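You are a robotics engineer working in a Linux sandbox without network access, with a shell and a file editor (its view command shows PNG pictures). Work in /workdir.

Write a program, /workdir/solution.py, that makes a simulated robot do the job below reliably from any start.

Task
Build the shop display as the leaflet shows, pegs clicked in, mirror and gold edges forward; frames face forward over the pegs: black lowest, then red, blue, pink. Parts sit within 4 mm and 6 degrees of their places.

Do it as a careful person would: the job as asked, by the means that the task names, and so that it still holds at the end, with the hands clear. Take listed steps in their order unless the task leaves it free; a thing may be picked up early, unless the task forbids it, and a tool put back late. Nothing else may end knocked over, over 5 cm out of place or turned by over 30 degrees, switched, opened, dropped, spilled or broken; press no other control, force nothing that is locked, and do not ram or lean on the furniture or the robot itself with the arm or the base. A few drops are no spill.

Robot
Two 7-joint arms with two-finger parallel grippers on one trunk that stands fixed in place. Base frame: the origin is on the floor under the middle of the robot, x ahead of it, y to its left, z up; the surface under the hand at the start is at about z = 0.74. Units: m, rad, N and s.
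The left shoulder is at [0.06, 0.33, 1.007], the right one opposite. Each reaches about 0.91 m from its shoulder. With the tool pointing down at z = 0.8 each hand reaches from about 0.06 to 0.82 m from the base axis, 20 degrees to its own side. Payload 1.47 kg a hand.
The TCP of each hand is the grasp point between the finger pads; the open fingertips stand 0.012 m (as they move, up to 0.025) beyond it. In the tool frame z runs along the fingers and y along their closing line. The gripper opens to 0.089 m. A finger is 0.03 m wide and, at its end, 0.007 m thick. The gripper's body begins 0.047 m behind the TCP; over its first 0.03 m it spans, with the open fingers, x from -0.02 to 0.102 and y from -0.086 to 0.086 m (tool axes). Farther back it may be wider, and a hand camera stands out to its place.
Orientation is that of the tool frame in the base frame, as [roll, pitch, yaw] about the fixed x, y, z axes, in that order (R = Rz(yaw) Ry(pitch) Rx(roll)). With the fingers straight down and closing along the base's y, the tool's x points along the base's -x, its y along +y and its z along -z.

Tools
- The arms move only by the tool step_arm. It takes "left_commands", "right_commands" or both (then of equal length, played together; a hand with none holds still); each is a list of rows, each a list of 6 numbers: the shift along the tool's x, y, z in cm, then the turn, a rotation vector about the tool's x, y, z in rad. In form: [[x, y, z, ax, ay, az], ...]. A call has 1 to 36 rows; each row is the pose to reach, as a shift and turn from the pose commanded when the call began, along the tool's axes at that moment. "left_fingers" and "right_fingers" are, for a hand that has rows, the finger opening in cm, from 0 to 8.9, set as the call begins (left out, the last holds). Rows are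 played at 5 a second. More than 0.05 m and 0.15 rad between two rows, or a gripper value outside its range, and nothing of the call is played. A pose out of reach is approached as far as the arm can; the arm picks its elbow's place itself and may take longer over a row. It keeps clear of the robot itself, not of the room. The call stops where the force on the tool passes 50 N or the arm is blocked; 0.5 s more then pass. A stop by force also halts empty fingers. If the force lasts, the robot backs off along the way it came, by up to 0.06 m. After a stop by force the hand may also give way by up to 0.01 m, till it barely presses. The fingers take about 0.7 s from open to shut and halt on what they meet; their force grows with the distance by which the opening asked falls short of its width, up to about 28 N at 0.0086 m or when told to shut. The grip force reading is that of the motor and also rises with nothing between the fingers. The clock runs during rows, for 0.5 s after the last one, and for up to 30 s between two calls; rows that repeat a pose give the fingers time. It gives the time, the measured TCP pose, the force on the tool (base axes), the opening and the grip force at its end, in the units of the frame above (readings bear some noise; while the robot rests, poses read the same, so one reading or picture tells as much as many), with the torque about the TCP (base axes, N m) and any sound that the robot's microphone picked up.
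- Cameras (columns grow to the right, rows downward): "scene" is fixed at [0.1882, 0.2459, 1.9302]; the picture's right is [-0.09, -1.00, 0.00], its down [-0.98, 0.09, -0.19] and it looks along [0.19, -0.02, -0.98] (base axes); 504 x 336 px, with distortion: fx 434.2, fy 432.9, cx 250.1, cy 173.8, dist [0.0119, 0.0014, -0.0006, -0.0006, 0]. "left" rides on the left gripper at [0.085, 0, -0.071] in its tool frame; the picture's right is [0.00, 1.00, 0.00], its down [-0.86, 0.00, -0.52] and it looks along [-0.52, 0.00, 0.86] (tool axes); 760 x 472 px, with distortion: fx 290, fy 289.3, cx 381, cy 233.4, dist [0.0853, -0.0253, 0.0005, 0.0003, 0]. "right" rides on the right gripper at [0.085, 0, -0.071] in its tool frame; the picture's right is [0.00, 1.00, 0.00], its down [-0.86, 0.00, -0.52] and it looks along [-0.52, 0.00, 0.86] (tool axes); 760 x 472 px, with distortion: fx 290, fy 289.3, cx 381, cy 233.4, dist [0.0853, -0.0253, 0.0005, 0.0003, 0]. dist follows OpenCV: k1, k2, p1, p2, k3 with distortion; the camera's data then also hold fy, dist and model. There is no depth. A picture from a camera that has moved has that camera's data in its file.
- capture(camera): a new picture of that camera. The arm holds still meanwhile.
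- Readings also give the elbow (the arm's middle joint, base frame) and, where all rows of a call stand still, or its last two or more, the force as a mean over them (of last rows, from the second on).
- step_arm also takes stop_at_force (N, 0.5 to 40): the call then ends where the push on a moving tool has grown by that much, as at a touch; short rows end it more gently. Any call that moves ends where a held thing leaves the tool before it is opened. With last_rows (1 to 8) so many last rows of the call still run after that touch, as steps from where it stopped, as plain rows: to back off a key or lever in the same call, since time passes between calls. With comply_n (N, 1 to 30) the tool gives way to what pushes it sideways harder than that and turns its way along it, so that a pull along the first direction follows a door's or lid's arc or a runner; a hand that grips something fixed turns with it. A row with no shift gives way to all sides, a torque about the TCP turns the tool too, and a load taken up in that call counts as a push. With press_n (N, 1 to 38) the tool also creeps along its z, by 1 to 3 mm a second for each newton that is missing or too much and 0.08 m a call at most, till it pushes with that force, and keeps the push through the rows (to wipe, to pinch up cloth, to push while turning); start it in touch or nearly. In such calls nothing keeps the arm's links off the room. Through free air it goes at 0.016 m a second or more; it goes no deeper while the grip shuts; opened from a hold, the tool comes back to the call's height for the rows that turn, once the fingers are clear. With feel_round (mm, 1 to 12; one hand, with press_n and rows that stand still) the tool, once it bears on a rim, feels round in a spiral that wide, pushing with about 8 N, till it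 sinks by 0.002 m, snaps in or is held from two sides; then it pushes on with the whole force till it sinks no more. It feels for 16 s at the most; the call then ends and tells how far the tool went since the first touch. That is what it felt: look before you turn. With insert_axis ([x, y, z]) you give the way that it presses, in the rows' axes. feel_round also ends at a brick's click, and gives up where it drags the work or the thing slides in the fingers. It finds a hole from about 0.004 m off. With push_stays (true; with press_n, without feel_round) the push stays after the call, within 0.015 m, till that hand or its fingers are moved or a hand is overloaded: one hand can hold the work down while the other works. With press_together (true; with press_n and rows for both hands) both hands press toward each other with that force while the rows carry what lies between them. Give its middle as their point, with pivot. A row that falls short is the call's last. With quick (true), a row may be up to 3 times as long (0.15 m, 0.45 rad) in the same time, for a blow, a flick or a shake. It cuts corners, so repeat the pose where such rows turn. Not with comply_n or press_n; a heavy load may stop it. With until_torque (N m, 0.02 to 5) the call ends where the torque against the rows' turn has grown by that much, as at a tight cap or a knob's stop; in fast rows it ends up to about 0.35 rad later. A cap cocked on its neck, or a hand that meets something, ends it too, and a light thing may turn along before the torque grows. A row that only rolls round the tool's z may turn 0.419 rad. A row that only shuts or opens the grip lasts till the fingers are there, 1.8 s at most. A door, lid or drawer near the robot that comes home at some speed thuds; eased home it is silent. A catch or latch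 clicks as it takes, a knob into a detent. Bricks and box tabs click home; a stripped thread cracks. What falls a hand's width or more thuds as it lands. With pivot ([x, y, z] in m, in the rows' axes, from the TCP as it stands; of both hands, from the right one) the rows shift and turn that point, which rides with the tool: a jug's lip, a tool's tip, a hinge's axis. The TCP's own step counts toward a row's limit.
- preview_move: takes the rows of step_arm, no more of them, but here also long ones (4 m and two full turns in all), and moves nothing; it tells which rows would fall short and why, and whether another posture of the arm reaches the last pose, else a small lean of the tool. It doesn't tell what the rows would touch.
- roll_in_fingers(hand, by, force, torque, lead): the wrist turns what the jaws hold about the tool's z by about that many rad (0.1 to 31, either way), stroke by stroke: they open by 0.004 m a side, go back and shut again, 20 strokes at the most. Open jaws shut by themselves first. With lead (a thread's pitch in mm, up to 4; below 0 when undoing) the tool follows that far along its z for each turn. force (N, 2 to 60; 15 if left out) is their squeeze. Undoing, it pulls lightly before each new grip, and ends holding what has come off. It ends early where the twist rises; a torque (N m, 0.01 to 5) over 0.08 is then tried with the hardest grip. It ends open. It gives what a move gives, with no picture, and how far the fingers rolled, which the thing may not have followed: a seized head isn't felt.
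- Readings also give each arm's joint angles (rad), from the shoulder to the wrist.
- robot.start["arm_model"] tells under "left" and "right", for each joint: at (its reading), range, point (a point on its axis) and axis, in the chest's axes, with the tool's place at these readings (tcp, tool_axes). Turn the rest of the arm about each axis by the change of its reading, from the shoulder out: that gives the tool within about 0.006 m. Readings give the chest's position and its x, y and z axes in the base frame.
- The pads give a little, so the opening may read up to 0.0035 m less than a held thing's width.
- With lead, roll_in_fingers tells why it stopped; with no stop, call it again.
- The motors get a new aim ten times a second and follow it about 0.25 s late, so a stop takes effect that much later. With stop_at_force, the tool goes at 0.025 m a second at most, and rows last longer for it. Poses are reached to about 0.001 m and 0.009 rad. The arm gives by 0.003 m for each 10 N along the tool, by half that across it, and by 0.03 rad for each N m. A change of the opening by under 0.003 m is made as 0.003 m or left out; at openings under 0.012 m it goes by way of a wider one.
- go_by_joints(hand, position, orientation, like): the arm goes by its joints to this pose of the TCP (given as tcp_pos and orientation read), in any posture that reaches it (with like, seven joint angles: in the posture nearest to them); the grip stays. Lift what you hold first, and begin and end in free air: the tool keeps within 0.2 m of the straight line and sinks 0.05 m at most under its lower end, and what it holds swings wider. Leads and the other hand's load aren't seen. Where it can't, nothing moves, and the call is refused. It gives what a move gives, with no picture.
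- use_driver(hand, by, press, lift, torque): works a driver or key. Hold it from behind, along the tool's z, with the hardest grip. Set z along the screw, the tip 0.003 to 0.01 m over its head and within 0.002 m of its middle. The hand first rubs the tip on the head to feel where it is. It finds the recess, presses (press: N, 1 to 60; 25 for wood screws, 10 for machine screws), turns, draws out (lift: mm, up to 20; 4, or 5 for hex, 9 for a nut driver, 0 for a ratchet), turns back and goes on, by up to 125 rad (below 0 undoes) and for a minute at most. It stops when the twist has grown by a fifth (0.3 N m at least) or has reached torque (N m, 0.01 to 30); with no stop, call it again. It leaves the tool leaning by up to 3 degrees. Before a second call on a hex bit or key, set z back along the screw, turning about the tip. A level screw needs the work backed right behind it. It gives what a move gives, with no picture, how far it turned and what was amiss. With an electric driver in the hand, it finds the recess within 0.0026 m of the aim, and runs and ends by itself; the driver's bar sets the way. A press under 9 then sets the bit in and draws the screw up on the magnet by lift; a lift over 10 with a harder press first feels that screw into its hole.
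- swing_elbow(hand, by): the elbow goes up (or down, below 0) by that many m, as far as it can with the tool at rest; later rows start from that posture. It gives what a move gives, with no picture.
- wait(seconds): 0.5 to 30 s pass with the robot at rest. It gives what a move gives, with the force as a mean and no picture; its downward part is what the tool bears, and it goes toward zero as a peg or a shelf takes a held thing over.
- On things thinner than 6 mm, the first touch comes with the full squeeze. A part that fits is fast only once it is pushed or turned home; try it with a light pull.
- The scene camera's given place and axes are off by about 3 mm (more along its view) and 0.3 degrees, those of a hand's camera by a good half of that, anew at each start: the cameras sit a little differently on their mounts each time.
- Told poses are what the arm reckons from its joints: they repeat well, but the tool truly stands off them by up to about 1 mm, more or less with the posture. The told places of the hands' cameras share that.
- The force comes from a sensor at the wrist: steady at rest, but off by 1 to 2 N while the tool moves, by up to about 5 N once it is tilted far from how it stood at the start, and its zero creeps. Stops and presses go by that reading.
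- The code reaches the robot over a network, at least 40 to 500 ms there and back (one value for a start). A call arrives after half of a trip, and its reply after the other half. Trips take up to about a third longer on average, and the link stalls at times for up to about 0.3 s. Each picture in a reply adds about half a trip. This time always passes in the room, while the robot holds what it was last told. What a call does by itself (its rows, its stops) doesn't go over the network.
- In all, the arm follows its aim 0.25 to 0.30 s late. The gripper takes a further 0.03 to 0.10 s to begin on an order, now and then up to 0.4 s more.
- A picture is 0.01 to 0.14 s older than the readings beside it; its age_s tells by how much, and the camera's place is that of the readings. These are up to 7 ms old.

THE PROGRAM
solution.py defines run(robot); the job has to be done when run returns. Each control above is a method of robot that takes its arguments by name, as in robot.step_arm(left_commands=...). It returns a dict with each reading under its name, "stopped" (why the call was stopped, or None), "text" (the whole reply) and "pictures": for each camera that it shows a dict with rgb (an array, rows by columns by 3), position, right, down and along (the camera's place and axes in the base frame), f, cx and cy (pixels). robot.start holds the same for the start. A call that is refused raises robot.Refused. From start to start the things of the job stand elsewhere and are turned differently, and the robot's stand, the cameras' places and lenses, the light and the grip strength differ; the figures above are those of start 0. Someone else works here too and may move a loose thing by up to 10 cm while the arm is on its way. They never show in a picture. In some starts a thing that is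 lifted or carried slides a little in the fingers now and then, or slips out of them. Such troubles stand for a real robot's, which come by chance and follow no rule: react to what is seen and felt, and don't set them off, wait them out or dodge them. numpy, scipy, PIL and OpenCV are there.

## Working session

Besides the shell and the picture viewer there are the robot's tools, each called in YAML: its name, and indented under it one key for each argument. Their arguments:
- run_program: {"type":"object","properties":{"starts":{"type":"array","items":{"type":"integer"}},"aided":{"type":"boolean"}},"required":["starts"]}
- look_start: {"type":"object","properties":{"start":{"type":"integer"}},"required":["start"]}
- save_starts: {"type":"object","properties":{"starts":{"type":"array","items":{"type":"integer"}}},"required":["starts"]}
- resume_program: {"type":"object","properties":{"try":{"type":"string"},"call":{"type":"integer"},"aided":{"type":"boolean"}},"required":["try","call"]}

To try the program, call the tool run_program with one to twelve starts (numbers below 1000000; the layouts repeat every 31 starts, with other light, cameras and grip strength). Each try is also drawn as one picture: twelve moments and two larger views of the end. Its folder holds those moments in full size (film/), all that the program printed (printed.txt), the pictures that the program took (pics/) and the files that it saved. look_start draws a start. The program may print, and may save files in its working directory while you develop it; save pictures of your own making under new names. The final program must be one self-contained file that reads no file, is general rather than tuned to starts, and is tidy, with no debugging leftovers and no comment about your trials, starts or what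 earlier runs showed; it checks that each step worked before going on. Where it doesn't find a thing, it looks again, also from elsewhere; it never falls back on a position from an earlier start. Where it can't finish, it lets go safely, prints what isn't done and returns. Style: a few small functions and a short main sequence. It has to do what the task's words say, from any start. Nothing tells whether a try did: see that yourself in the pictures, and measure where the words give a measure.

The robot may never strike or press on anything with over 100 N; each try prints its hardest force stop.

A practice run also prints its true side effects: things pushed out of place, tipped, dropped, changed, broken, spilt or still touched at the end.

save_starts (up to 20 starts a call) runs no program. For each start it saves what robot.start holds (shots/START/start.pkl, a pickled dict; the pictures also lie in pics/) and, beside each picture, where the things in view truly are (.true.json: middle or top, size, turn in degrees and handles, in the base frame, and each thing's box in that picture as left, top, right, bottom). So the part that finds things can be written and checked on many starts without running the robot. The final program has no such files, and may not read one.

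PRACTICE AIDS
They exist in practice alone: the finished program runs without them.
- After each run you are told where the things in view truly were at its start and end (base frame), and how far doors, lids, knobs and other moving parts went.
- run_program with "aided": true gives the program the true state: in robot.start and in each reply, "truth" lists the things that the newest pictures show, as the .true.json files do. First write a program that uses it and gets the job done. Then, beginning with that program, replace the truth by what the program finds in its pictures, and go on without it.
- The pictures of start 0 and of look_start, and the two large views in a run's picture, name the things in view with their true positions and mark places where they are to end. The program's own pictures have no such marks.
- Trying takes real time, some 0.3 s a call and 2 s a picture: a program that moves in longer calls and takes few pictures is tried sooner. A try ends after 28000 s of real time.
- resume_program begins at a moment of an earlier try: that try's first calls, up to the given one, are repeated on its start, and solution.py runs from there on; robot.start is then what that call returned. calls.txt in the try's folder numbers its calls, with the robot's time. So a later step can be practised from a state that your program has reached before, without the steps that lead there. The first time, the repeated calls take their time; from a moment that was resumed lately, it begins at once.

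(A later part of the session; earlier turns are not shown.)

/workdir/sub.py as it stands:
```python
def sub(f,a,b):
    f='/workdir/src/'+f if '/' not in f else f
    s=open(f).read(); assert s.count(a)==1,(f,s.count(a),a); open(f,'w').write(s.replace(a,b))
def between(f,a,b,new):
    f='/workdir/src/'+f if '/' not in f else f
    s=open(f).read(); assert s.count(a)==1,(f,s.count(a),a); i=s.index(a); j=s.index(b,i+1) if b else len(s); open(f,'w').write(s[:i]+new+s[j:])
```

run_program:
  starts: [47,32,36,37,39,40,43,48,49,50,52,53]
  aided: true

```text
start 47: the program ran to its end; ended at 1186 s after 494 calls; force stops 0; side effects: none; picture: runs/028_start47/film.png
truly, at the start (base frame, m): display plinth middle [0.724, 0.166, 0.75], turned -92.0 degrees; stepped side panel middle [0.664, 0.353, 0.819], turned -1.0 degrees; stepped side panel middle [0.664, 0.305, 0.819], turned -1.0 degrees; display shelf middle [0.603, 0.489, 0.754], turned -64.0 degrees; display frame middle [0.63, -0.118, 0.763], turned 0.0 degrees; display shelf middle [0.673, 0.524, 0.754], turned -64.0 degrees; display frame middle [0.518, -0.18, 0.763], turned -97.0 degrees; display shelf middle [0.743, 0.558, 0.754], turned -64.0 degrees; display frame middle [0.816, -0.203, 0.763], turned -62.0 degrees; display shelf middle [0.813, 0.593, 0.754], turned -64.0 degrees; display frame middle [0.674, -0.217, 0.763], turned -91.0 degrees; mirror panel middle [0.699, 0.013, 0.8], turned 0.0 degrees; header sign middle [0.699, -0.023, 0.766], turned 0.0 degrees; name plate middle [0.699, -0.059, 0.763], turned 0.0 degrees; nose peg middle [0.56, -0.211, 0.746], turned 1.0 degrees; nose peg middle [0.451, -0.164, 0.746], turned -37.0 degrees
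truly, at the end (base frame, m): display plinth middle [0.626, 0.139, 0.75], turned -88.0 degrees; stepped side panel middle [0.633, 0.217, 0.823], turned 2.0 degrees; stepped side panel middle [0.638, 0.061, 0.823], turned 2.0 degrees; display shelf middle [0.549, 0.137, 0.784], turned -88.0 degrees; display frame middle [0.541, 0.139, 0.81], turned -89.0 degrees; display shelf middle [0.599, 0.138, 0.812], turned -88.0 degrees; display frame middle [0.59, 0.138, 0.838], turned -88.0 degrees; display shelf middle [0.648, 0.14, 0.84], turned -88.0 degrees; display frame middle [0.764, -0.257, 0.763], turned -108.0 degrees; display shelf middle [0.698, 0.141, 0.868], turned -88.0 degrees; display frame middle [0.674, -0.217, 0.763], turned -91.0 degrees; mirror panel middle [0.735, 0.142, 0.92], turned -88.0 degrees; header sign middle [0.735, 0.141, 0.984], turned -88.0 degrees; name plate middle [0.51, 0.136, 0.767], turned -88.0 degrees; nose peg middle [0.687, 0.141, 0.877], turned 2.0 degrees; left temple middle [0.689, -0.215, 0.766], turned to 8.0 degrees (shut 8.0, open 90.0)
truly, parts that move: left temple turns from 8 (shut) to 90 (open) degrees: 8 at the start, 8 to 8 on the way, 8 at the end
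the hands can not get at the shelf
the hands can not get at the shelf
the hands can not get at the shelf
the hands can not get at the shelf
the hands can not get at the shelf
the hands can not get at the shelf
the blue frame slipped out of the fingers
 "solution.py", line 1375, in search_round
    fits += [find(shape, views, others, None, Play(0.02, 0.4, 0.02, 0.4), inside) for _ in range(5)]
             ~~~~^^^^^^^^^^^^^^^^^^^^^^^^^^^^^^^^^^^^^^^^^^^^^^^^^^^^^^^^^^^^^^^^
  File "solution.py", line 2151, in g
    s = a[0] if name == 'fit' else a[0][0]
                                   ~~~~^^^
TypeError: 'NoneType' object is not subscriptable

clock 1185 calls 494 cpu 168

start 32: the program ran to its end; ended at 641 s after 291 calls; force stops 0; side effects: none; picture: runs/028_start32/film.png
truly, at the start (base frame, m): display plinth middle [0.479, 0.133, 0.75], turned -95.0 degrees; stepped side panel middle [0.608, 0.356, 0.819], turned 6.0 degrees; stepped side panel middle [0.613, 0.308, 0.819], turned 6.0 degrees; display shelf middle [0.463, 0.567, 0.754], turned -103.0 degrees; display frame middle [0.521, -0.322, 0.763], turned -173.0 degrees; display shelf middle [0.539, 0.55, 0.754], turned -103.0 degrees; display frame middle [0.38, -0.242, 0.763], turned -85.0 degrees; display shelf middle [0.616, 0.533, 0.754], turned -103.0 degrees; display frame middle [0.65, -0.215, 0.763], turned -79.0 degrees; display shelf middle [0.692, 0.516, 0.754], turned -103.0 degrees; display frame middle [0.432, -0.194, 0.763], turned -91.0 degrees; mirror panel middle [0.595, -0.004, 0.8], turned 0.0 degrees; header sign middle [0.716, 0.16, 0.76], turned -146.0 degrees; name plate middle [0.595, -0.076, 0.763], turned 0.0 degrees; nose peg middle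 [0.556, -0.161, 0.746], turned 142.0 degrees; nose peg middle [0.499, -0.117, 0.746], turned 2.0 degrees
truly, at the end (base frame, m): display plinth middle [0.478, 0.133, 0.75], turned -95.0 degrees; stepped side panel middle [0.48, 0.055, 0.823], turned -5.0 degrees; stepped side panel middle [0.494, 0.21, 0.823], turned -5.0 degrees; display shelf middle [0.401, 0.14, 0.784], turned -95.0 degrees; display frame middle [0.521, -0.322, 0.763], turned -173.0 degrees; display shelf middle [0.451, 0.136, 0.812], turned -95.0 degrees; display frame middle [0.38, -0.242, 0.763], turned -85.0 degrees; display shelf middle [0.5, 0.132, 0.84], turned -95.0 degrees; display frame middle [0.65, -0.215, 0.763], turned -79.0 degrees; display shelf middle [0.551, 0.127, 0.868], turned -95.0 degrees; display frame middle [0.432, -0.194, 0.763], turned -91.0 degrees; mirror panel middle [0.595, -0.004, 0.8], turned 0.0 degrees; header sign middle [0.716, 0.16, 0.76], turned -146.0 degrees; name plate middle [0.595, -0.076, 0.763], turned 0.0 degrees; nose peg middle [0.489, 0.133, 0.849], turned 117.0 degrees; nose peg middle [0.44, 0.137, 0.821], turned 146.0 degrees
truly, parts that move: left temple turns from 8 (shut) to 90 (open) degrees: 8 at the start, 8 to 8 on the way, 8 at the end; right temple turns from 0 (shut) to 90 (open) degrees: 0 at the start, 0 to 0 on the way, 0 at the end
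the peg slipped out of the fingers
 "solution.py", line 1375, in search_round
    fits += [find(shape, views, others, None, Play(0.02, 0.4, 0.02, 0.4), inside) for _ in range(5)]
             ~~~~^^^^^^^^^^^^^^^^^^^^^^^^^^^^^^^^^^^^^^^^^^^^^^^^^^^^^^^^^^^^^^^^
  File "solution.py", line 2151, in g
    s = a[0] if name == 'fit' else a[0][0]
                                   ~~~~^^^
TypeError: 'NoneType' object is not subscriptable

clock 640 calls 291 cpu 69

start 36: the program ran to its end; ended at 988 s after 458 calls; force stops 0; side effects: none; picture: runs/028_start36/film.png
truly, at the start (base frame, m): display plinth middle [0.582, 0.201, 0.75], turned -90.0 degrees; stepped side panel middle [0.584, 0.386, 0.819], turned 3.0 degrees; stepped side panel middle [0.587, 0.338, 0.819], turned 3.0 degrees; display shelf middle [0.511, 0.616, 0.754], turned -105.0 degrees; display frame middle [0.548, -0.174, 0.763], turned 82.0 degrees; display shelf middle [0.586, 0.595, 0.754], turned -105.0 degrees; display frame middle [0.376, -0.157, 0.763], turned -107.0 degrees; display shelf middle [0.661, 0.574, 0.754], turned -105.0 degrees; display frame middle [0.68, -0.189, 0.763], turned -108.0 degrees; display shelf middle [0.736, 0.554, 0.754], turned -105.0 degrees; display frame middle [0.506, -0.152, 0.763], turned -93.0 degrees; mirror panel middle [0.579, 0.023, 0.8], turned -1.0 degrees; header sign middle [0.744, 0.006, 0.76], turned -103.0 degrees; name plate middle [0.578, -0.049, 0.763], turned -1.0 degrees; nose peg middle [0.616, -0.092, 0.746], turned -155.0 degrees; nose peg middle [0.683, 0.066, 0.746], turned 80.0 degrees
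truly, at the end (base frame, m): display plinth middle [0.582, 0.201, 0.75], turned -90.0 degrees; stepped side panel middle [0.591, 0.123, 0.823], turned 0.0 degrees; stepped side panel middle [0.591, 0.279, 0.823], turned 0.0 degrees; display shelf middle [0.505, 0.201, 0.784], turned -90.0 degrees; display frame middle [0.497, 0.202, 0.81], turned -90.0 degrees; display shelf middle [0.555, 0.201, 0.812], turned -90.0 degrees; display frame middle [0.546, 0.202, 0.838], turned -90.0 degrees; display shelf middle [0.604, 0.201, 0.84], turned -90.0 degrees; display frame middle [0.596, 0.201, 0.866], turned -90.0 degrees; display shelf middle [0.654, 0.201, 0.868], turned -90.0 degrees; display frame middle [0.646, 0.202, 0.894], turned -90.0 degrees; mirror panel middle [0.691, 0.201, 0.92], turned -90.0 degrees; header sign middle [0.691, 0.201, 0.984], turned 90.0 degrees; name plate middle [0.466, 0.201, 0.767], turned -90.0 degrees; nose peg middle [0.643, 0.201, 0.877], turned 126.0 degrees; nose peg middle [0.544, 0.201, 0.821], turned -3.0 degrees
the display is built
clock 988 calls 458 cpu 107

start 37: the program ran to its end; ended at 1091 s after 476 calls; force stops 0; side effects: none; picture: runs/028_start37/film.png
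truly, at the start (base frame, m): display plinth middle [0.413, 0.2, 0.75], turned -90.0 degrees; stepped side panel middle [0.44, 0.393, 0.819], turned -9.0 degrees; stepped side panel middle [0.433, 0.346, 0.819], turned -9.0 degrees; display shelf middle [0.325, 0.578, 0.754], turned -99.0 degrees; display frame middle [0.427, -0.15, 0.763], turned 81.0 degrees; display shelf middle [0.402, 0.565, 0.754], turned -99.0 degrees; display frame middle [0.215, -0.109, 0.763], turned -96.0 degrees; display shelf middle [0.479, 0.553, 0.754], turned -99.0 degrees; display frame middle [0.517, -0.16, 0.763], turned -81.0 degrees; display shelf middle [0.556, 0.54, 0.754], turned -99.0 degrees; display frame middle [0.278, -0.149, 0.763], turned -109.0 degrees; mirror panel middle [0.469, 0.053, 0.8], turned -4.0 degrees; header sign middle [0.466, 0.017, 0.766], turned -4.0 degrees; name plate middle [0.464, -0.019, 0.763], turned -4.0 degrees; nose peg middle [0.342, -0.249, 0.746], turned 117.0 degrees; nose peg middle [0.24, 0.275, 0.746], turned 63.0 degrees
truly, at the end (base frame, m): display plinth middle [0.413, 0.2, 0.75], turned -90.0 degrees; stepped side panel middle [0.422, 0.278, 0.823], turned 0.0 degrees; stepped side panel middle [0.422, 0.122, 0.823], turned 0.0 degrees; display shelf middle [0.336, 0.2, 0.784], turned -90.0 degrees; display frame middle [0.329, 0.199, 0.81], turned -92.0 degrees; display shelf middle [0.385, 0.2, 0.812], turned -90.0 degrees; display frame middle [0.377, 0.201, 0.838], turned -90.0 degrees; display shelf middle [0.435, 0.2, 0.84], turned -90.0 degrees; display frame middle [0.427, 0.199, 0.866], turned -90.0 degrees; display shelf middle [0.485, 0.2, 0.868], turned -90.0 degrees; display frame middle [0.477, 0.2, 0.894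], turned -90.0 degrees; mirror panel middle [0.522, 0.2, 0.92], turned -90.0 degrees; header sign middle [0.522, 0.2, 0.984], turned -90.0 degrees; name plate middle [0.297, 0.2, 0.767], turned 90.0 degrees; nose peg middle [0.325, 0.2, 0.793], turned 150.0 degrees; nose peg middle [0.374, 0.2, 0.821], turned -178.0 degrees
the display is built
clock 1091 calls 476 cpu 124

start 39: the program ran to its end; ended at 1211 s after 474 calls; force stops 0; side effects: none; picture: runs/028_start39/film.png
truly, at the start (base frame, m): display plinth middle [0.637, 0.11, 0.75], turned -92.0 degrees; stepped side panel middle [0.629, 0.315, 0.819], turned 1.0 degrees; stepped side panel middle [0.63, 0.267, 0.819], turned 1.0 degrees; display shelf middle [0.519, 0.459, 0.754], turned -75.0 degrees; display frame middle [0.502, -0.34, 0.763], turned 91.0 degrees; display shelf middle [0.594, 0.479, 0.754], turned -75.0 degrees; display frame middle [0.438, -0.27, 0.763], turned -76.0 degrees; display shelf middle [0.67, 0.498, 0.754], turned -75.0 degrees; display frame middle [0.646, -0.253, 0.763], turned -87.0 degrees; display shelf middle [0.745, 0.518, 0.754], turned -75.0 degrees; display frame middle [0.549, -0.239, 0.763], turned -86.0 degrees; mirror panel middle [0.636, -0.054, 0.8], turned 4.0 degrees; header sign middle [0.857, -0.101, 0.76], turned 113.0 degrees; name plate middle [0.64, -0.126, 0.763], turned 4.0 degrees; nose peg middle [0.408, 0.135, 0.746], turned -75.0 degrees; nose peg middle [0.601, -0.253, 0.746], turned -171.0 degrees
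truly, at the end (base frame, m): display plinth middle [0.613, 0.113, 0.75], turned -93.0 degrees; stepped side panel middle [0.618, 0.035, 0.823], turned -3.0 degrees; stepped side panel middle [0.626, 0.191, 0.823], turned -3.0 degrees; display shelf middle [0.536, 0.117, 0.784], turned -93.0 degrees; display frame middle [0.529, 0.118, 0.81], turned -93.0 degrees; display shelf middle [0.586, 0.114, 0.812], turned -93.0 degrees; display frame middle [0.579, 0.115, 0.838], turned -95.0 degrees; display shelf middle [0.636, 0.112, 0.84], turned -93.0 degrees; display frame middle [0.628, 0.113, 0.866], turned -94.0 degrees; display shelf middle [0.686, 0.109, 0.868], turned -93.0 degrees; display frame middle [0.678, 0.111, 0.894], turned -93.0 degrees; mirror panel middle [0.722, 0.108, 0.92], turned -93.0 degrees; header sign middle [0.722, 0.107, 0.984], turned -93.0 degrees; name plate middle [0.497, 0.119, 0.767], turned -93.0 degrees; nose peg middle [0.525, 0.117, 0.793], turned 87.0 degrees; nose peg middle [0.575, 0.115, 0.821], turned 56.0 degrees
truly, parts that move: left temple turns from 8 (shut) to 90 (open) degrees: 8 at the start, 8 to 8 on the way, 8 at the end
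the display is built
clock 1211 calls 474 cpu 210

start 40: the program ran to its end; ended at 1041 s after 461 calls; force stops 0; side effects: none; picture: runs/028_start40/film.png
truly, at the start (base frame, m): display plinth middle [0.502, 0.213, 0.75], turned -90.0 degrees; stepped side panel middle [0.587, 0.424, 0.819], turned 0.0 degrees; stepped side panel middle [0.587, 0.376, 0.819], turned 0.0 degrees; display shelf middle [0.366, 0.57, 0.754], turned -85.0 degrees; display frame middle [0.54, -0.188, 0.763], turned -73.0 degrees; display shelf middle [0.444, 0.577, 0.754], turned -85.0 degrees; display frame middle [0.362, -0.163, 0.763], turned -126.0 degrees; display shelf middle [0.522, 0.583, 0.754], turned -85.0 degrees; display frame middle [0.65, -0.191, 0.763], turned -117.0 degrees; display shelf middle [0.599, 0.59, 0.754], turned -85.0 degrees; display frame middle [0.438, -0.17, 0.763], turned -85.0 degrees; mirror panel middle [0.527, 0.036, 0.8], turned -2.0 degrees; header sign middle [0.75, -0.084, 0.76], turned 55.0 degrees; name plate middle [0.524, -0.036, 0.763], turned -2.0 degrees; nose peg middle [0.308, 0.095, 0.746], turned -95.0 degrees; nose peg middle [0.338, 0.15, 0.746], turned -23.0 degrees
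truly, at the end (base frame, m): display plinth middle [0.502, 0.213, 0.75], turned -90.0 degrees; stepped side panel middle [0.511, 0.291, 0.823], turned 0.0 degrees; stepped side panel middle [0.511, 0.135, 0.823], turned 0.0 degrees; display shelf middle [0.425, 0.213, 0.784], turned -90.0 degrees; display frame middle [0.417, 0.213, 0.81], turned -91.0 degrees; display shelf middle [0.474, 0.213, 0.812], turned -90.0 degrees; display frame middle [0.466, 0.213, 0.838], turned -90.0 degrees; display shelf middle [0.525, 0.213, 0.84], turned -90.0 degrees; display frame middle [0.517, 0.213, 0.866], turned -90.0 degrees; display shelf middle [0.574, 0.213, 0.868], turned -90.0 degrees; display frame middle [0.567, 0.212, 0.894], turned -90.0 degrees; mirror panel middle [0.611, 0.213, 0.92], turned -90.0 degrees; header sign middle [0.611, 0.213, 0.984], turned 90.0 degrees; name plate middle [0.386, 0.213, 0.767], turned -90.0 degrees; nose peg middle [0.414, 0.213, 0.793], turned -150.0 degrees; nose peg middle [0.463, 0.213, 0.821], turned -125.0 degrees
the peg is not where it was
the display is built
clock 1041 calls 461 cpu 121

start 43: the program ran to its end; ended at 965 s after 420 calls; force stops 0; side effects: none; picture: runs/028_start43/film.png
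truly, at the start (base frame, m): display plinth middle [0.651, 0.299, 0.75], turned -96.0 degrees; stepped side panel middle [0.689, 0.492, 0.819], turned 2.0 degrees; stepped side panel middle [0.69, 0.444, 0.819], turned 2.0 degrees; display shelf middle [0.486, 0.716, 0.754], turned -103.0 degrees; display frame middle [0.847, 0.035, 0.763], turned 149.0 degrees; display shelf middle [0.562, 0.698, 0.754], turned -103.0 degrees; display frame middle [0.463, -0.069, 0.763], turned -94.0 degrees; display shelf middle [0.638, 0.68, 0.754], turned -103.0 degrees; display frame middle [0.723, -0.027, 0.763], turned -90.0 degrees; display shelf middle [0.713, 0.662, 0.754], turned -103.0 degrees; display frame middle [0.656, -0.035, 0.763], turned -119.0 degrees; mirror panel middle [0.649, 0.15, 0.8], turned -1.0 degrees; header sign middle [0.582, -0.064, 0.76], turned 86.0 degrees; name plate middle [0.649, 0.078, 0.763], turned -1.0 degrees; nose peg middle [0.405, -0.058, 0.746], turned 154.0 degrees; nose peg middle [0.453, 0.349, 0.746], turned 135.0 degrees
truly, at the end (base frame, m): display plinth middle [0.608, 0.293, 0.75], turned -95.0 degrees; stepped side panel middle [0.611, 0.215, 0.823], turned -5.0 degrees; stepped side panel middle [0.623, 0.371, 0.823], turned -5.0 degrees; display shelf middle [0.531, 0.3, 0.784], turned -94.0 degrees; display frame middle [0.523, 0.3, 0.81], turned -95.0 degrees; display shelf middle [0.58, 0.295, 0.812], turned -94.0 degrees; display frame middle [0.572, 0.296, 0.838], turned -94.0 degrees; display shelf middle [0.63, 0.291, 0.84], turned -94.0 degrees; display frame middle [0.723, -0.027, 0.763], turned -90.0 degrees; display shelf middle [0.68, 0.288, 0.868], turned -94.0 degrees; display frame middle [0.656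, -0.035, 0.763], turned -119.0 degrees; mirror panel middle [0.717, 0.285, 0.92], turned -94.0 degrees; header sign middle [0.717, 0.285, 0.984], turned -95.0 degrees; name plate middle [0.492, 0.303, 0.767], turned -95.0 degrees; nose peg middle [0.569, 0.296, 0.821], turned 25.0 degrees; nose peg middle [0.669, 0.288, 0.877], turned 39.0 degrees
the peg is not where it was
the blue frame is not where it was
 "solution.py", line 1375, in search_round
    fits += [find(shape, views, others, None, Play(0.02, 0.4, 0.02, 0.4), inside) for _ in range(5)]
             ~~~~^^^^^^^^^^^^^^^^^^^^^^^^^^^^^^^^^^^^^^^^^^^^^^^^^^^^^^^^^^^^^^^^
  File "solution.py", line 2151, in g
    s = a[0] if name == 'fit' else a[0][0]
                                   ~~~~^^^
TypeError: 'NoneType' object is not subscriptable

clock 965 calls 420 cpu 158

start 48: the program ran to its end; ended at 1075 s after 427 calls; force stops 0; side effects: none; picture: runs/028_start48/film.png
truly, at the start (base frame, m): display plinth middle [0.463, 0.15, 0.75], turned -90.0 degrees; stepped side panel middle [0.508, 0.347, 0.819], turned -1.0 degrees; stepped side panel middle [0.507, 0.299, 0.819], turned -1.0 degrees; display shelf middle [0.408, 0.556, 0.754], turned -108.0 degrees; display frame middle [0.689, -0.204, 0.763], turned 81.0 degrees; display shelf middle [0.482, 0.532, 0.754], turned -108.0 degrees; display frame middle [0.437, -0.248, 0.763], turned -89.0 degrees; display shelf middle [0.557, 0.508, 0.754], turned -108.0 degrees; display frame middle [0.56, -0.235, 0.763], turned -116.0 degrees; display shelf middle [0.631, 0.484, 0.754], turned -108.0 degrees; display frame middle [0.389, -0.192, 0.763], turned -89.0 degrees; mirror panel middle [0.516, 0.012, 0.8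], turned 1.0 degrees; header sign middle [0.722, 0.022, 0.76], turned -80.0 degrees; name plate middle [0.518, -0.06, 0.763], turned 1.0 degrees; nose peg middle [0.295, 0.097, 0.746], turned -176.0 degrees; nose peg middle [0.351, -0.139, 0.746], turned 61.0 degrees
truly, at the end (base frame, m): display plinth middle [0.463, 0.15, 0.75], turned -90.0 degrees; stepped side panel middle [0.472, 0.228, 0.823], turned 0.0 degrees; stepped side panel middle [0.472, 0.072, 0.823], turned 0.0 degrees; display frame middle [0.377, 0.15, 0.81], turned -90.0 degrees; display shelf middle [0.485, 0.15, 0.84], turned -90.0 degrees; display frame middle [0.477, 0.149, 0.866], turned -90.0 degrees; display shelf middle [0.535, 0.15, 0.868], turned -90.0 degrees; mirror panel middle [0.572, 0.15, 0.92], turned -90.0 degrees; header sign middle [0.572, 0.149, 0.984], turned 90.0 degrees; name plate middle [0.347, 0.15, 0.767], turned -90.0 degrees; nose peg middle [0.524, 0.15, 0.877], turned 87.0 degrees; shelf rest middle [0.519, 0.52, 0.746], turned -108.0 degrees
truly, parts that move: right temple turns from 0 (shut) to 90 (open) degrees: 0 at the start, 0 to 0 on the way, -0 at the end
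the peg is not where it was
the display is built
clock 1074 calls 427 cpu 107

start 49: the program ran to its end; ended at 246 s after 125 calls; force stops 0; side effects: none; picture: runs/028_start49/film.png
truly, at the start (base frame, m): display plinth middle [0.563, 0.3, 0.75], turned -90.0 degrees; stepped side panel middle [0.584, 0.491, 0.819], turned 0.0 degrees; stepped side panel middle [0.583, 0.443, 0.819], turned 0.0 degrees; display shelf middle [0.485, 0.694, 0.754], turned -103.0 degrees; display frame middle [0.578, -0.113, 0.763], turned -118.0 degrees; display shelf middle [0.561, 0.676, 0.754], turned -103.0 degrees; display frame middle [0.429, -0.066, 0.763], turned -85.0 degrees; display shelf middle [0.637, 0.658, 0.754], turned -103.0 degrees; display frame middle [0.677, -0.085, 0.763], turned -96.0 degrees; display shelf middle [0.712, 0.64, 0.754], turned -103.0 degrees; display frame middle [0.51, -0.105, 0.763], turned -86.0 degrees; mirror panel middle [0.552, 0.161, 0.8], turned 3.0 degrees; header sign middle [0.739, 0.13, 0.76], turned 141.0 degrees; name plate middle [0.556, 0.089, 0.763], turned 3.0 degrees; nose peg middle [0.359, 0.398, 0.746], turned 82.0 degrees; nose peg middle [0.381, -0.094, 0.746], turned -163.0 degrees
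truly, at the end (base frame, m): display plinth middle [0.563, 0.3, 0.75], turned -90.0 degrees; stepped side panel middle [0.572, 0.378, 0.823], turned 0.0 degrees; stepped side panel middle [0.572, 0.222, 0.823], turned 0.0 degrees; display shelf middle [0.486, 0.3, 0.785], turned -90.0 degrees; display frame middle [0.578, -0.113, 0.763], turned -118.0 degrees; display shelf middle [0.535, 0.3, 0.813], turned -90.0 degrees; display frame middle [0.429, -0.066, 0.763], turned -85.0 degrees; display shelf middle [0.585, 0.3, 0.841], turned -90.0 degrees; display frame middle [0.677, -0.085, 0.763], turned -96.0 degrees; display shelf middle [0.712, 0.639, 0.754], turned -104.0 degrees; display frame middle [0.51, -0.105, 0.763], turned -86.0 degrees; mirror panel middle [0.552, 0.161, 0.8], turned 3.0 degrees; header sign middle [0.739, 0.13, 0.76], turned 141.0 degrees; name plate middle [0.556, 0.089, 0.763], turned 3.0 degrees; nose peg middle [0.359, 0.398, 0.746], turned 82.0 degrees; nose peg middle [0.381, -0.094, 0.746], turned -163.0 degrees
the shelf slipped out of the fingers
 "solution.py", line 1375, in search_round
    fits += [find(shape, views, others, None, Play(0.02, 0.4, 0.02, 0.4), inside) for _ in range(5)]
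             ~~~~^^^^^^^^^^^^^^^^^^^^^^^^^^^^^^^^^^^^^^^^^^^^^^^^^^^^^^^^^^^^^^^^
  File "solution.py", line 2151, in g
    s = a[0] if name == 'fit' else a[0][0]
                                   ~~~~^^^
TypeError: 'NoneType' object is not subscriptable

clock 246 calls 125 cpu 38

start 50: the program ran to its end; ended at 547 s after 212 calls; force stops 0; side effects: none; picture: runs/028_start50/film.png
truly, at the start (base frame, m): display plinth middle [0.598, 0.088, 0.75], turned 97.0 degrees; stepped side panel middle [0.588, 0.29, 0.819], turned 1.0 degrees; stepped side panel middle [0.589, 0.242, 0.819], turned 1.0 degrees; display shelf middle [0.416, 0.416, 0.754], turned -71.0 degrees; display frame middle [0.561, -0.236, 0.763], turned 99.0 degrees; display shelf middle [0.49, 0.441, 0.754], turned -71.0 degrees; display frame middle [0.41, -0.282, 0.763], turned -96.0 degrees; display shelf middle [0.564, 0.466, 0.754], turned -71.0 degrees; display frame middle [0.626, -0.231, 0.763], turned -92.0 degrees; display shelf middle [0.638, 0.491, 0.754], turned -71.0 degrees; display frame middle [0.505, -0.279, 0.763], turned -75.0 degrees; mirror panel middle [0.595, -0.054, 0.8], turned 0.0 degrees; header sign middle [0.366, 0.068, 0.76], turned -86.0 degrees; name plate middle [0.595, -0.126, 0.763], turned 0.0 degrees; nose peg middle [0.813, -0.101, 0.746], turned 86.0 degrees; nose peg middle [0.451, -0.184, 0.746], turned 92.0 degrees
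truly, at the end (base frame, m): display plinth middle [0.598, 0.088, 0.75], turned 97.0 degrees; stepped side panel middle [0.58, 0.164, 0.823], turned -173.0 degrees; stepped side panel middle [0.598, 0.009, 0.823], turned -173.0 degrees; display shelf middle [0.675, 0.097, 0.784], turned 97.0 degrees; display frame middle [0.561, -0.236, 0.763], turned 99.0 degrees; display shelf middle [0.625, 0.091, 0.812], turned 97.0 degrees; display frame middle [0.41, -0.282, 0.763], turned -96.0 degrees; display shelf middle [0.576, 0.085, 0.84], turned 97.0 degrees; display frame middle [0.626, -0.231, 0.763], turned -92.0 degrees; display shelf middle [0.526, 0.079, 0.868], turned 97.0 degrees; display frame middle [0.505, -0.279, 0.763], turned -75.0 degrees; mirror panel middle [0.595, -0.054, 0.8], turned 0.0 degrees; header sign middle [0.366, 0.068, 0.76], turned -86.0 degrees; name plate middle [0.595, -0.126, 0.763], turned 0.0 degrees; nose peg middle [0.813, -0.101, 0.746], turned 86.0 degrees; nose peg middle [0.686, 0.098, 0.793], turned -173.0 degrees
the peg is not where it was
 "solution.py", line 1375, in search_round
    fits += [find(shape, views, others, None, Play(0.02, 0.4, 0.02, 0.4), inside) for _ in range(5)]
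             ~~~~^^^^^^^^^^^^^^^^^^^^^^^^^^^^^^^^^^^^^^^^^^^^^^^^^^^^^^^^^^^^^^^^
  File "solution.py", line 2151, in g
    s = a[0] if name == 'fit' else a[0][0]
                                   ~~~~^^^
TypeError: 'NoneType' object is not subscriptable

clock 546 calls 212 cpu 57

start 52: the program ran to its end; ended at 185 s after 75 calls; force stops 0; side effects: none; picture: runs/028_start52/film.png
truly, at the start (base frame, m): display plinth middle [0.463, 0.15, 0.75], turned -90.0 degrees; stepped side panel middle [0.494, 0.338, 0.819], turned -4.0 degrees; stepped side panel middle [0.49, 0.29, 0.819], turned -4.0 degrees; display shelf middle [0.384, 0.47, 0.754], turned -74.0 degrees; display frame middle [0.5, -0.197, 0.763], turned -98.0 degrees; display shelf middle [0.459, 0.491, 0.754], turned -74.0 degrees; display frame middle [0.343, -0.239, 0.763], turned -86.0 degrees; display shelf middle [0.534, 0.513, 0.754], turned -74.0 degrees; display frame middle [0.687, -0.168, 0.763], turned -84.0 degrees; display shelf middle [0.609, 0.534, 0.754], turned -74.0 degrees; display frame middle [0.392, -0.195, 0.763], turned -99.0 degrees; mirror panel middle [0.532, 0.003, 0.8], turned -2.0 degrees; header sign middle [0.531, -0.033, 0.766], turned -2.0 degrees; name plate middle [0.53, -0.069, 0.763], turned -2.0 degrees; nose peg middle [0.64, 0.189, 0.746], turned -109.0 degrees; nose peg middle [0.296, -0.147, 0.746], turned -39.0 degrees
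truly, at the end (base frame, m): display plinth middle [0.463, 0.15, 0.75], turned -90.0 degrees; stepped side panel middle [0.472, 0.228, 0.823], turned 0.0 degrees; stepped side panel middle [0.472, 0.072, 0.823], turned 0.0 degrees; display shelf middle [0.384, 0.471, 0.754], turned -74.0 degrees; display frame middle [0.5, -0.197, 0.763], turned -98.0 degrees; display shelf middle [0.459, 0.491, 0.754], turned -74.0 degrees; display frame middle [0.343, -0.239, 0.763], turned -86.0 degrees; display shelf middle [0.534, 0.513, 0.754], turned -74.0 degrees; display frame middle [0.687, -0.168, 0.763], turned -84.0 degrees; display shelf middle [0.609, 0.534, 0.754], turned -74.0 degrees; display frame middle [0.392, -0.195, 0.763], turned -99.0 degrees; mirror panel middle [0.532, 0.003, 0.8], turned -2.0 degrees; header sign middle [0.531, -0.033, 0.766], turned -2.0 degrees; name plate middle [0.53, -0.069, 0.763], turned -2.0 degrees; nose peg middle [0.64, 0.189, 0.746], turned -109.0 degrees; nose peg middle [0.296, -0.147, 0.746], turned -39.0 degrees
the shelf slipped out of the fingers
 "solution.py", line 1375, in search_round
    fits += [find(shape, views, others, None, Play(0.02, 0.4, 0.02, 0.4), inside) for _ in range(5)]
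             ~~~~^^^^^^^^^^^^^^^^^^^^^^^^^^^^^^^^^^^^^^^^^^^^^^^^^^^^^^^^^^^^^^^^
  File "solution.py", line 2151, in g
    s = a[0] if name == 'fit' else a[0][0]
                                   ~~~~^^^
TypeError: 'NoneType' object is not subscriptable

clock 185 calls 75 cpu 33

start 53: the program ran to its end; ended at 1038 s after 444 calls; force stops 0; side effects: none; picture: runs/028_start53/film.png
truly, at the start (base frame, m): display plinth middle [0.455, 0.128, 0.75], turned 89.0 degrees; stepped side panel middle [0.524, 0.362, 0.819], turned -6.0 degrees; stepped side panel middle [0.519, 0.314, 0.819], turned -6.0 degrees; display shelf middle [0.43, 0.562, 0.754], turned -101.0 degrees; display frame middle [0.687, -0.216, 0.763], turned -126.0 degrees; display shelf middle [0.507, 0.547, 0.754], turned -101.0 degrees; display frame middle [0.357, -0.184, 0.763], turned -117.0 degrees; display shelf middle [0.583, 0.532, 0.754], turned -101.0 degrees; display frame middle [0.613, -0.223, 0.763], turned -86.0 degrees; display shelf middle [0.66, 0.517, 0.754], turned -101.0 degrees; display frame middle [0.458, -0.217, 0.763], turned -114.0 degrees; mirror panel middle [0.545, -0.004, 0.8], turned 0.0 degrees; header sign middle [0.697, -0.054, 0.76], turned 91.0 degrees; name plate middle [0.545, -0.076, 0.763], turned 0.0 degrees; nose peg middle [0.505, 0.264, 0.746], turned 4.0 degrees; nose peg middle [0.528, -0.166, 0.746], turned 21.0 degrees
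truly, at the end (base frame, m): display plinth middle [0.455, 0.128, 0.75], turned 89.0 degrees; stepped side panel middle [0.444, 0.05, 0.823], turned 179.0 degrees; stepped side panel middle [0.448, 0.206, 0.823], turned 179.0 degrees; display shelf middle [0.532, 0.126, 0.784], turned 89.0 degrees; display frame middle [0.54, 0.124, 0.81], turned 88.0 degrees; display shelf middle [0.482, 0.127, 0.812], turned 89.0 degrees; display frame middle [0.491, 0.126, 0.838], turned 88.0 degrees; display shelf middle [0.432, 0.128, 0.84], turned 89.0 degrees; display frame middle [0.44, 0.127, 0.866], turned 88.0 degrees; display shelf middle [0.382, 0.13, 0.868], turned 89.0 degrees; display frame middle [0.393, 0.129, 0.894], turned 92.0 degrees; mirror panel middle [0.346, 0.13, 0.92], turned 89.0 degrees; header sign middle [0.346, 0.13, 0.984], turned 89.0 degrees; name plate middle [0.571, 0.125, 0.767], turned 89.0 degrees; nose peg middle [0.393, 0.129, 0.877], turned -90.0 degrees; nose peg middle [0.443, 0.128, 0.849], turned -67.0 degrees
truly, parts that move: right temple turns from 0 (shut) to 90 (open) degrees: 0.1 at the start, 0 to 0.1 on the way, 0.1 at the end
the peg is not where it was
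there is no room round the pink frame
the display is built
clock 1038 calls 444 cpu 112
```

```bash
cd /workdir && python - <<'E'
from sub import *
sub('/workdir/dev/trace.py',"s = a[0] if name == 'fit' else a[0][0]","s = a[0] if name == 'fit' else None if name == 'find' else a[0][0]")
E
grep -n "misfit\|sits_right\|bring" runs/028_start53/log.txt | tail -50 | cut -c1-200
```

```text
1146:   695 #302 bring seat header (0 109 224)
1183:   724 #312   misfit 12.49 (-1.0 -0.9 39.9) (0.5 -0.2 -0.2)
1196:   727 #314   misfit 5.22 (0.6 -0.1 16.7) (-0.2 -0.3 -0.1)
1211:   731 #316   misfit 0.29 (0.1 -0.2 -0.9) (0.2 -0.1 0.0)
1224:   741 #321   sits_right seat header (0 109 224) header@(346 130 983)
1232:   741 #321    misfit 0.07 (-0.1 0.1 -0.2) (-0.2 -0.2 0.1)
1234:   741 #321 bring seat name plate (0 -116 10)
1273:   770 #332   misfit 9.76 (-1.1 -0.5 31.2) (-0.3 0.1 -0.2)
1286:   772 #334   misfit 3.38 (-0.5 0.5 10.8) (0.2 0.0 0.4)
1301:   775 #336   misfit 0.79 (-0.2 -0.5 2.5) (-0.1 -0.2 -0.1)
1313:   786 #341   sits_right seat name plate (0 -116 10) name plate@(572 124 769)
1321:   786 #341    misfit 0.24 (0.1 0.5 0.2) (1.1 -0.2 -0.1)
1323:   786 #341 bring seat black frame (0 -86 47)
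1363:   816 #351   misfit 13.76 (0.3 -0.7 44.0) (0.2 -0.1 0.8)
1376:   818 #353   misfit 6.50 (0.2 -0.7 20.8) (0.3 -0.1 0.1)
1391:   824 #355   misfit 0.20 (-0.1 -0.2 0.6) (0.1 0.1 0.1)
1403:   832 #360   sits_right seat black frame (0 -86 47) black frame@(533 126 810)
1411:   832 #360    misfit 0.69 (-1.7 0.2 1.3) (-0.0 0.3 -0.3)
1413:   832 #360 bring seat red frame (0 -36 75)
1452:   861 #371   misfit 13.84 (-0.2 -0.7 44.3) (1.7 -0.4 1.5)
1465:   863 #373   misfit 6.73 (-0.3 -0.4 21.5) (-0.0 0.3 -0.2)
1480:   868 #375   misfit 0.17 (0.2 -0.2 0.5) (-0.2 0.1 -0.2)
1492:   878 #380   sits_right seat red frame (0 -36 75) red frame@(483 127 838)
1500:   878 #380    misfit 0.19 (-0.6 -0.1 0.1) (-0.0 -0.1 -0.2)
1502:   878 #380 bring seat blue frame (0 14 103)
1539:   904 #390   misfit 12.22 (-0.7 3.0 39.0) (1.9 0.3 1.2)
1552:   906 #392   misfit 6.52 (0.3 -0.7 20.8) (0.2 -0.2 0.4)
1567:   911 #394   misfit 0.20 (-0.3 0.2 0.5) (0.3 0.1 -0.2)
1579:   921 #399   sits_right seat blue frame (0 14 103) blue frame@(432 128 866)
1587:   921 #399    misfit 0.18 (-0.5 0.1 0.2) (0.2 0.5 -0.4)
1589:   921 #399 bring seat pink frame (0 64 131)
1602:   928 #401 bring seat pink frame (0 64 131)
1648:   965 #418 bring seat pink frame (0 64 131)
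1685:   993 #428   misfit 14.42 (0.7 -2.9 46.0) (7.8 -0.4 3.3)
1698:   996 #430   misfit 6.41 (-0.1 -0.1 20.5) (-1.7 0.0 -0.2)
1713:  1002 #432   misfit 0.84 (-2.6 -0.5 -0.3) (-0.5 0.8 0.7)
1726:  1011 #437   sits_right seat pink frame (0 64 131) pink frame@(383 126 894)
1734:  1011 #437    misfit 0.93 (-0.7 -2.9 0.1) (-0.7 0.6 3.4)
1753:  1031 #443   sits_right seat header (0 109 224) header@(346 130 984)
1761:  1031 #443    misfit 0.23 (0.1 0.2 -0.7) (0.3 -0.1 0.2)
1764:  1031 #443   sits_right seat name plate (0 -116 10) name plate@(572 125 767)
1772:  1031 #443    misfit 0.17 (-0.1 -0.1 0.1) (-0.8 -0.2 -0.1)
1775:  1031 #443   sits_right seat black frame (0 -86 47) black frame@(533 126 810)
1783:  1031 #443    misfit 0.50 (-1.5 0.4 -0.0) (-0.3 0.1 -0.3)
1786:  1031 #443   sits_right seat red frame (0 -36 75) red frame@(483 127 838)
1794:  1031 #443    misfit 0.18 (-0.5 -0.1 0.2) (0.1 -0.1 -0.3)
1797:  1031 #443   sits_right seat blue frame (0 14 103) blue frame@(433 128 866)
1805:  1031 #443    misfit 0.38 (-1.2 0.3 -0.1) (0.1 -0.1 -0.4)
1808:  1031 #443   sits_right seat pink frame (0 64 131) pink frame@(383 130 894)
1816:  1031 #443    misfit 0.93 (-1.3 -2.7 -0.1) (-0.1 0.2 3.1)
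```

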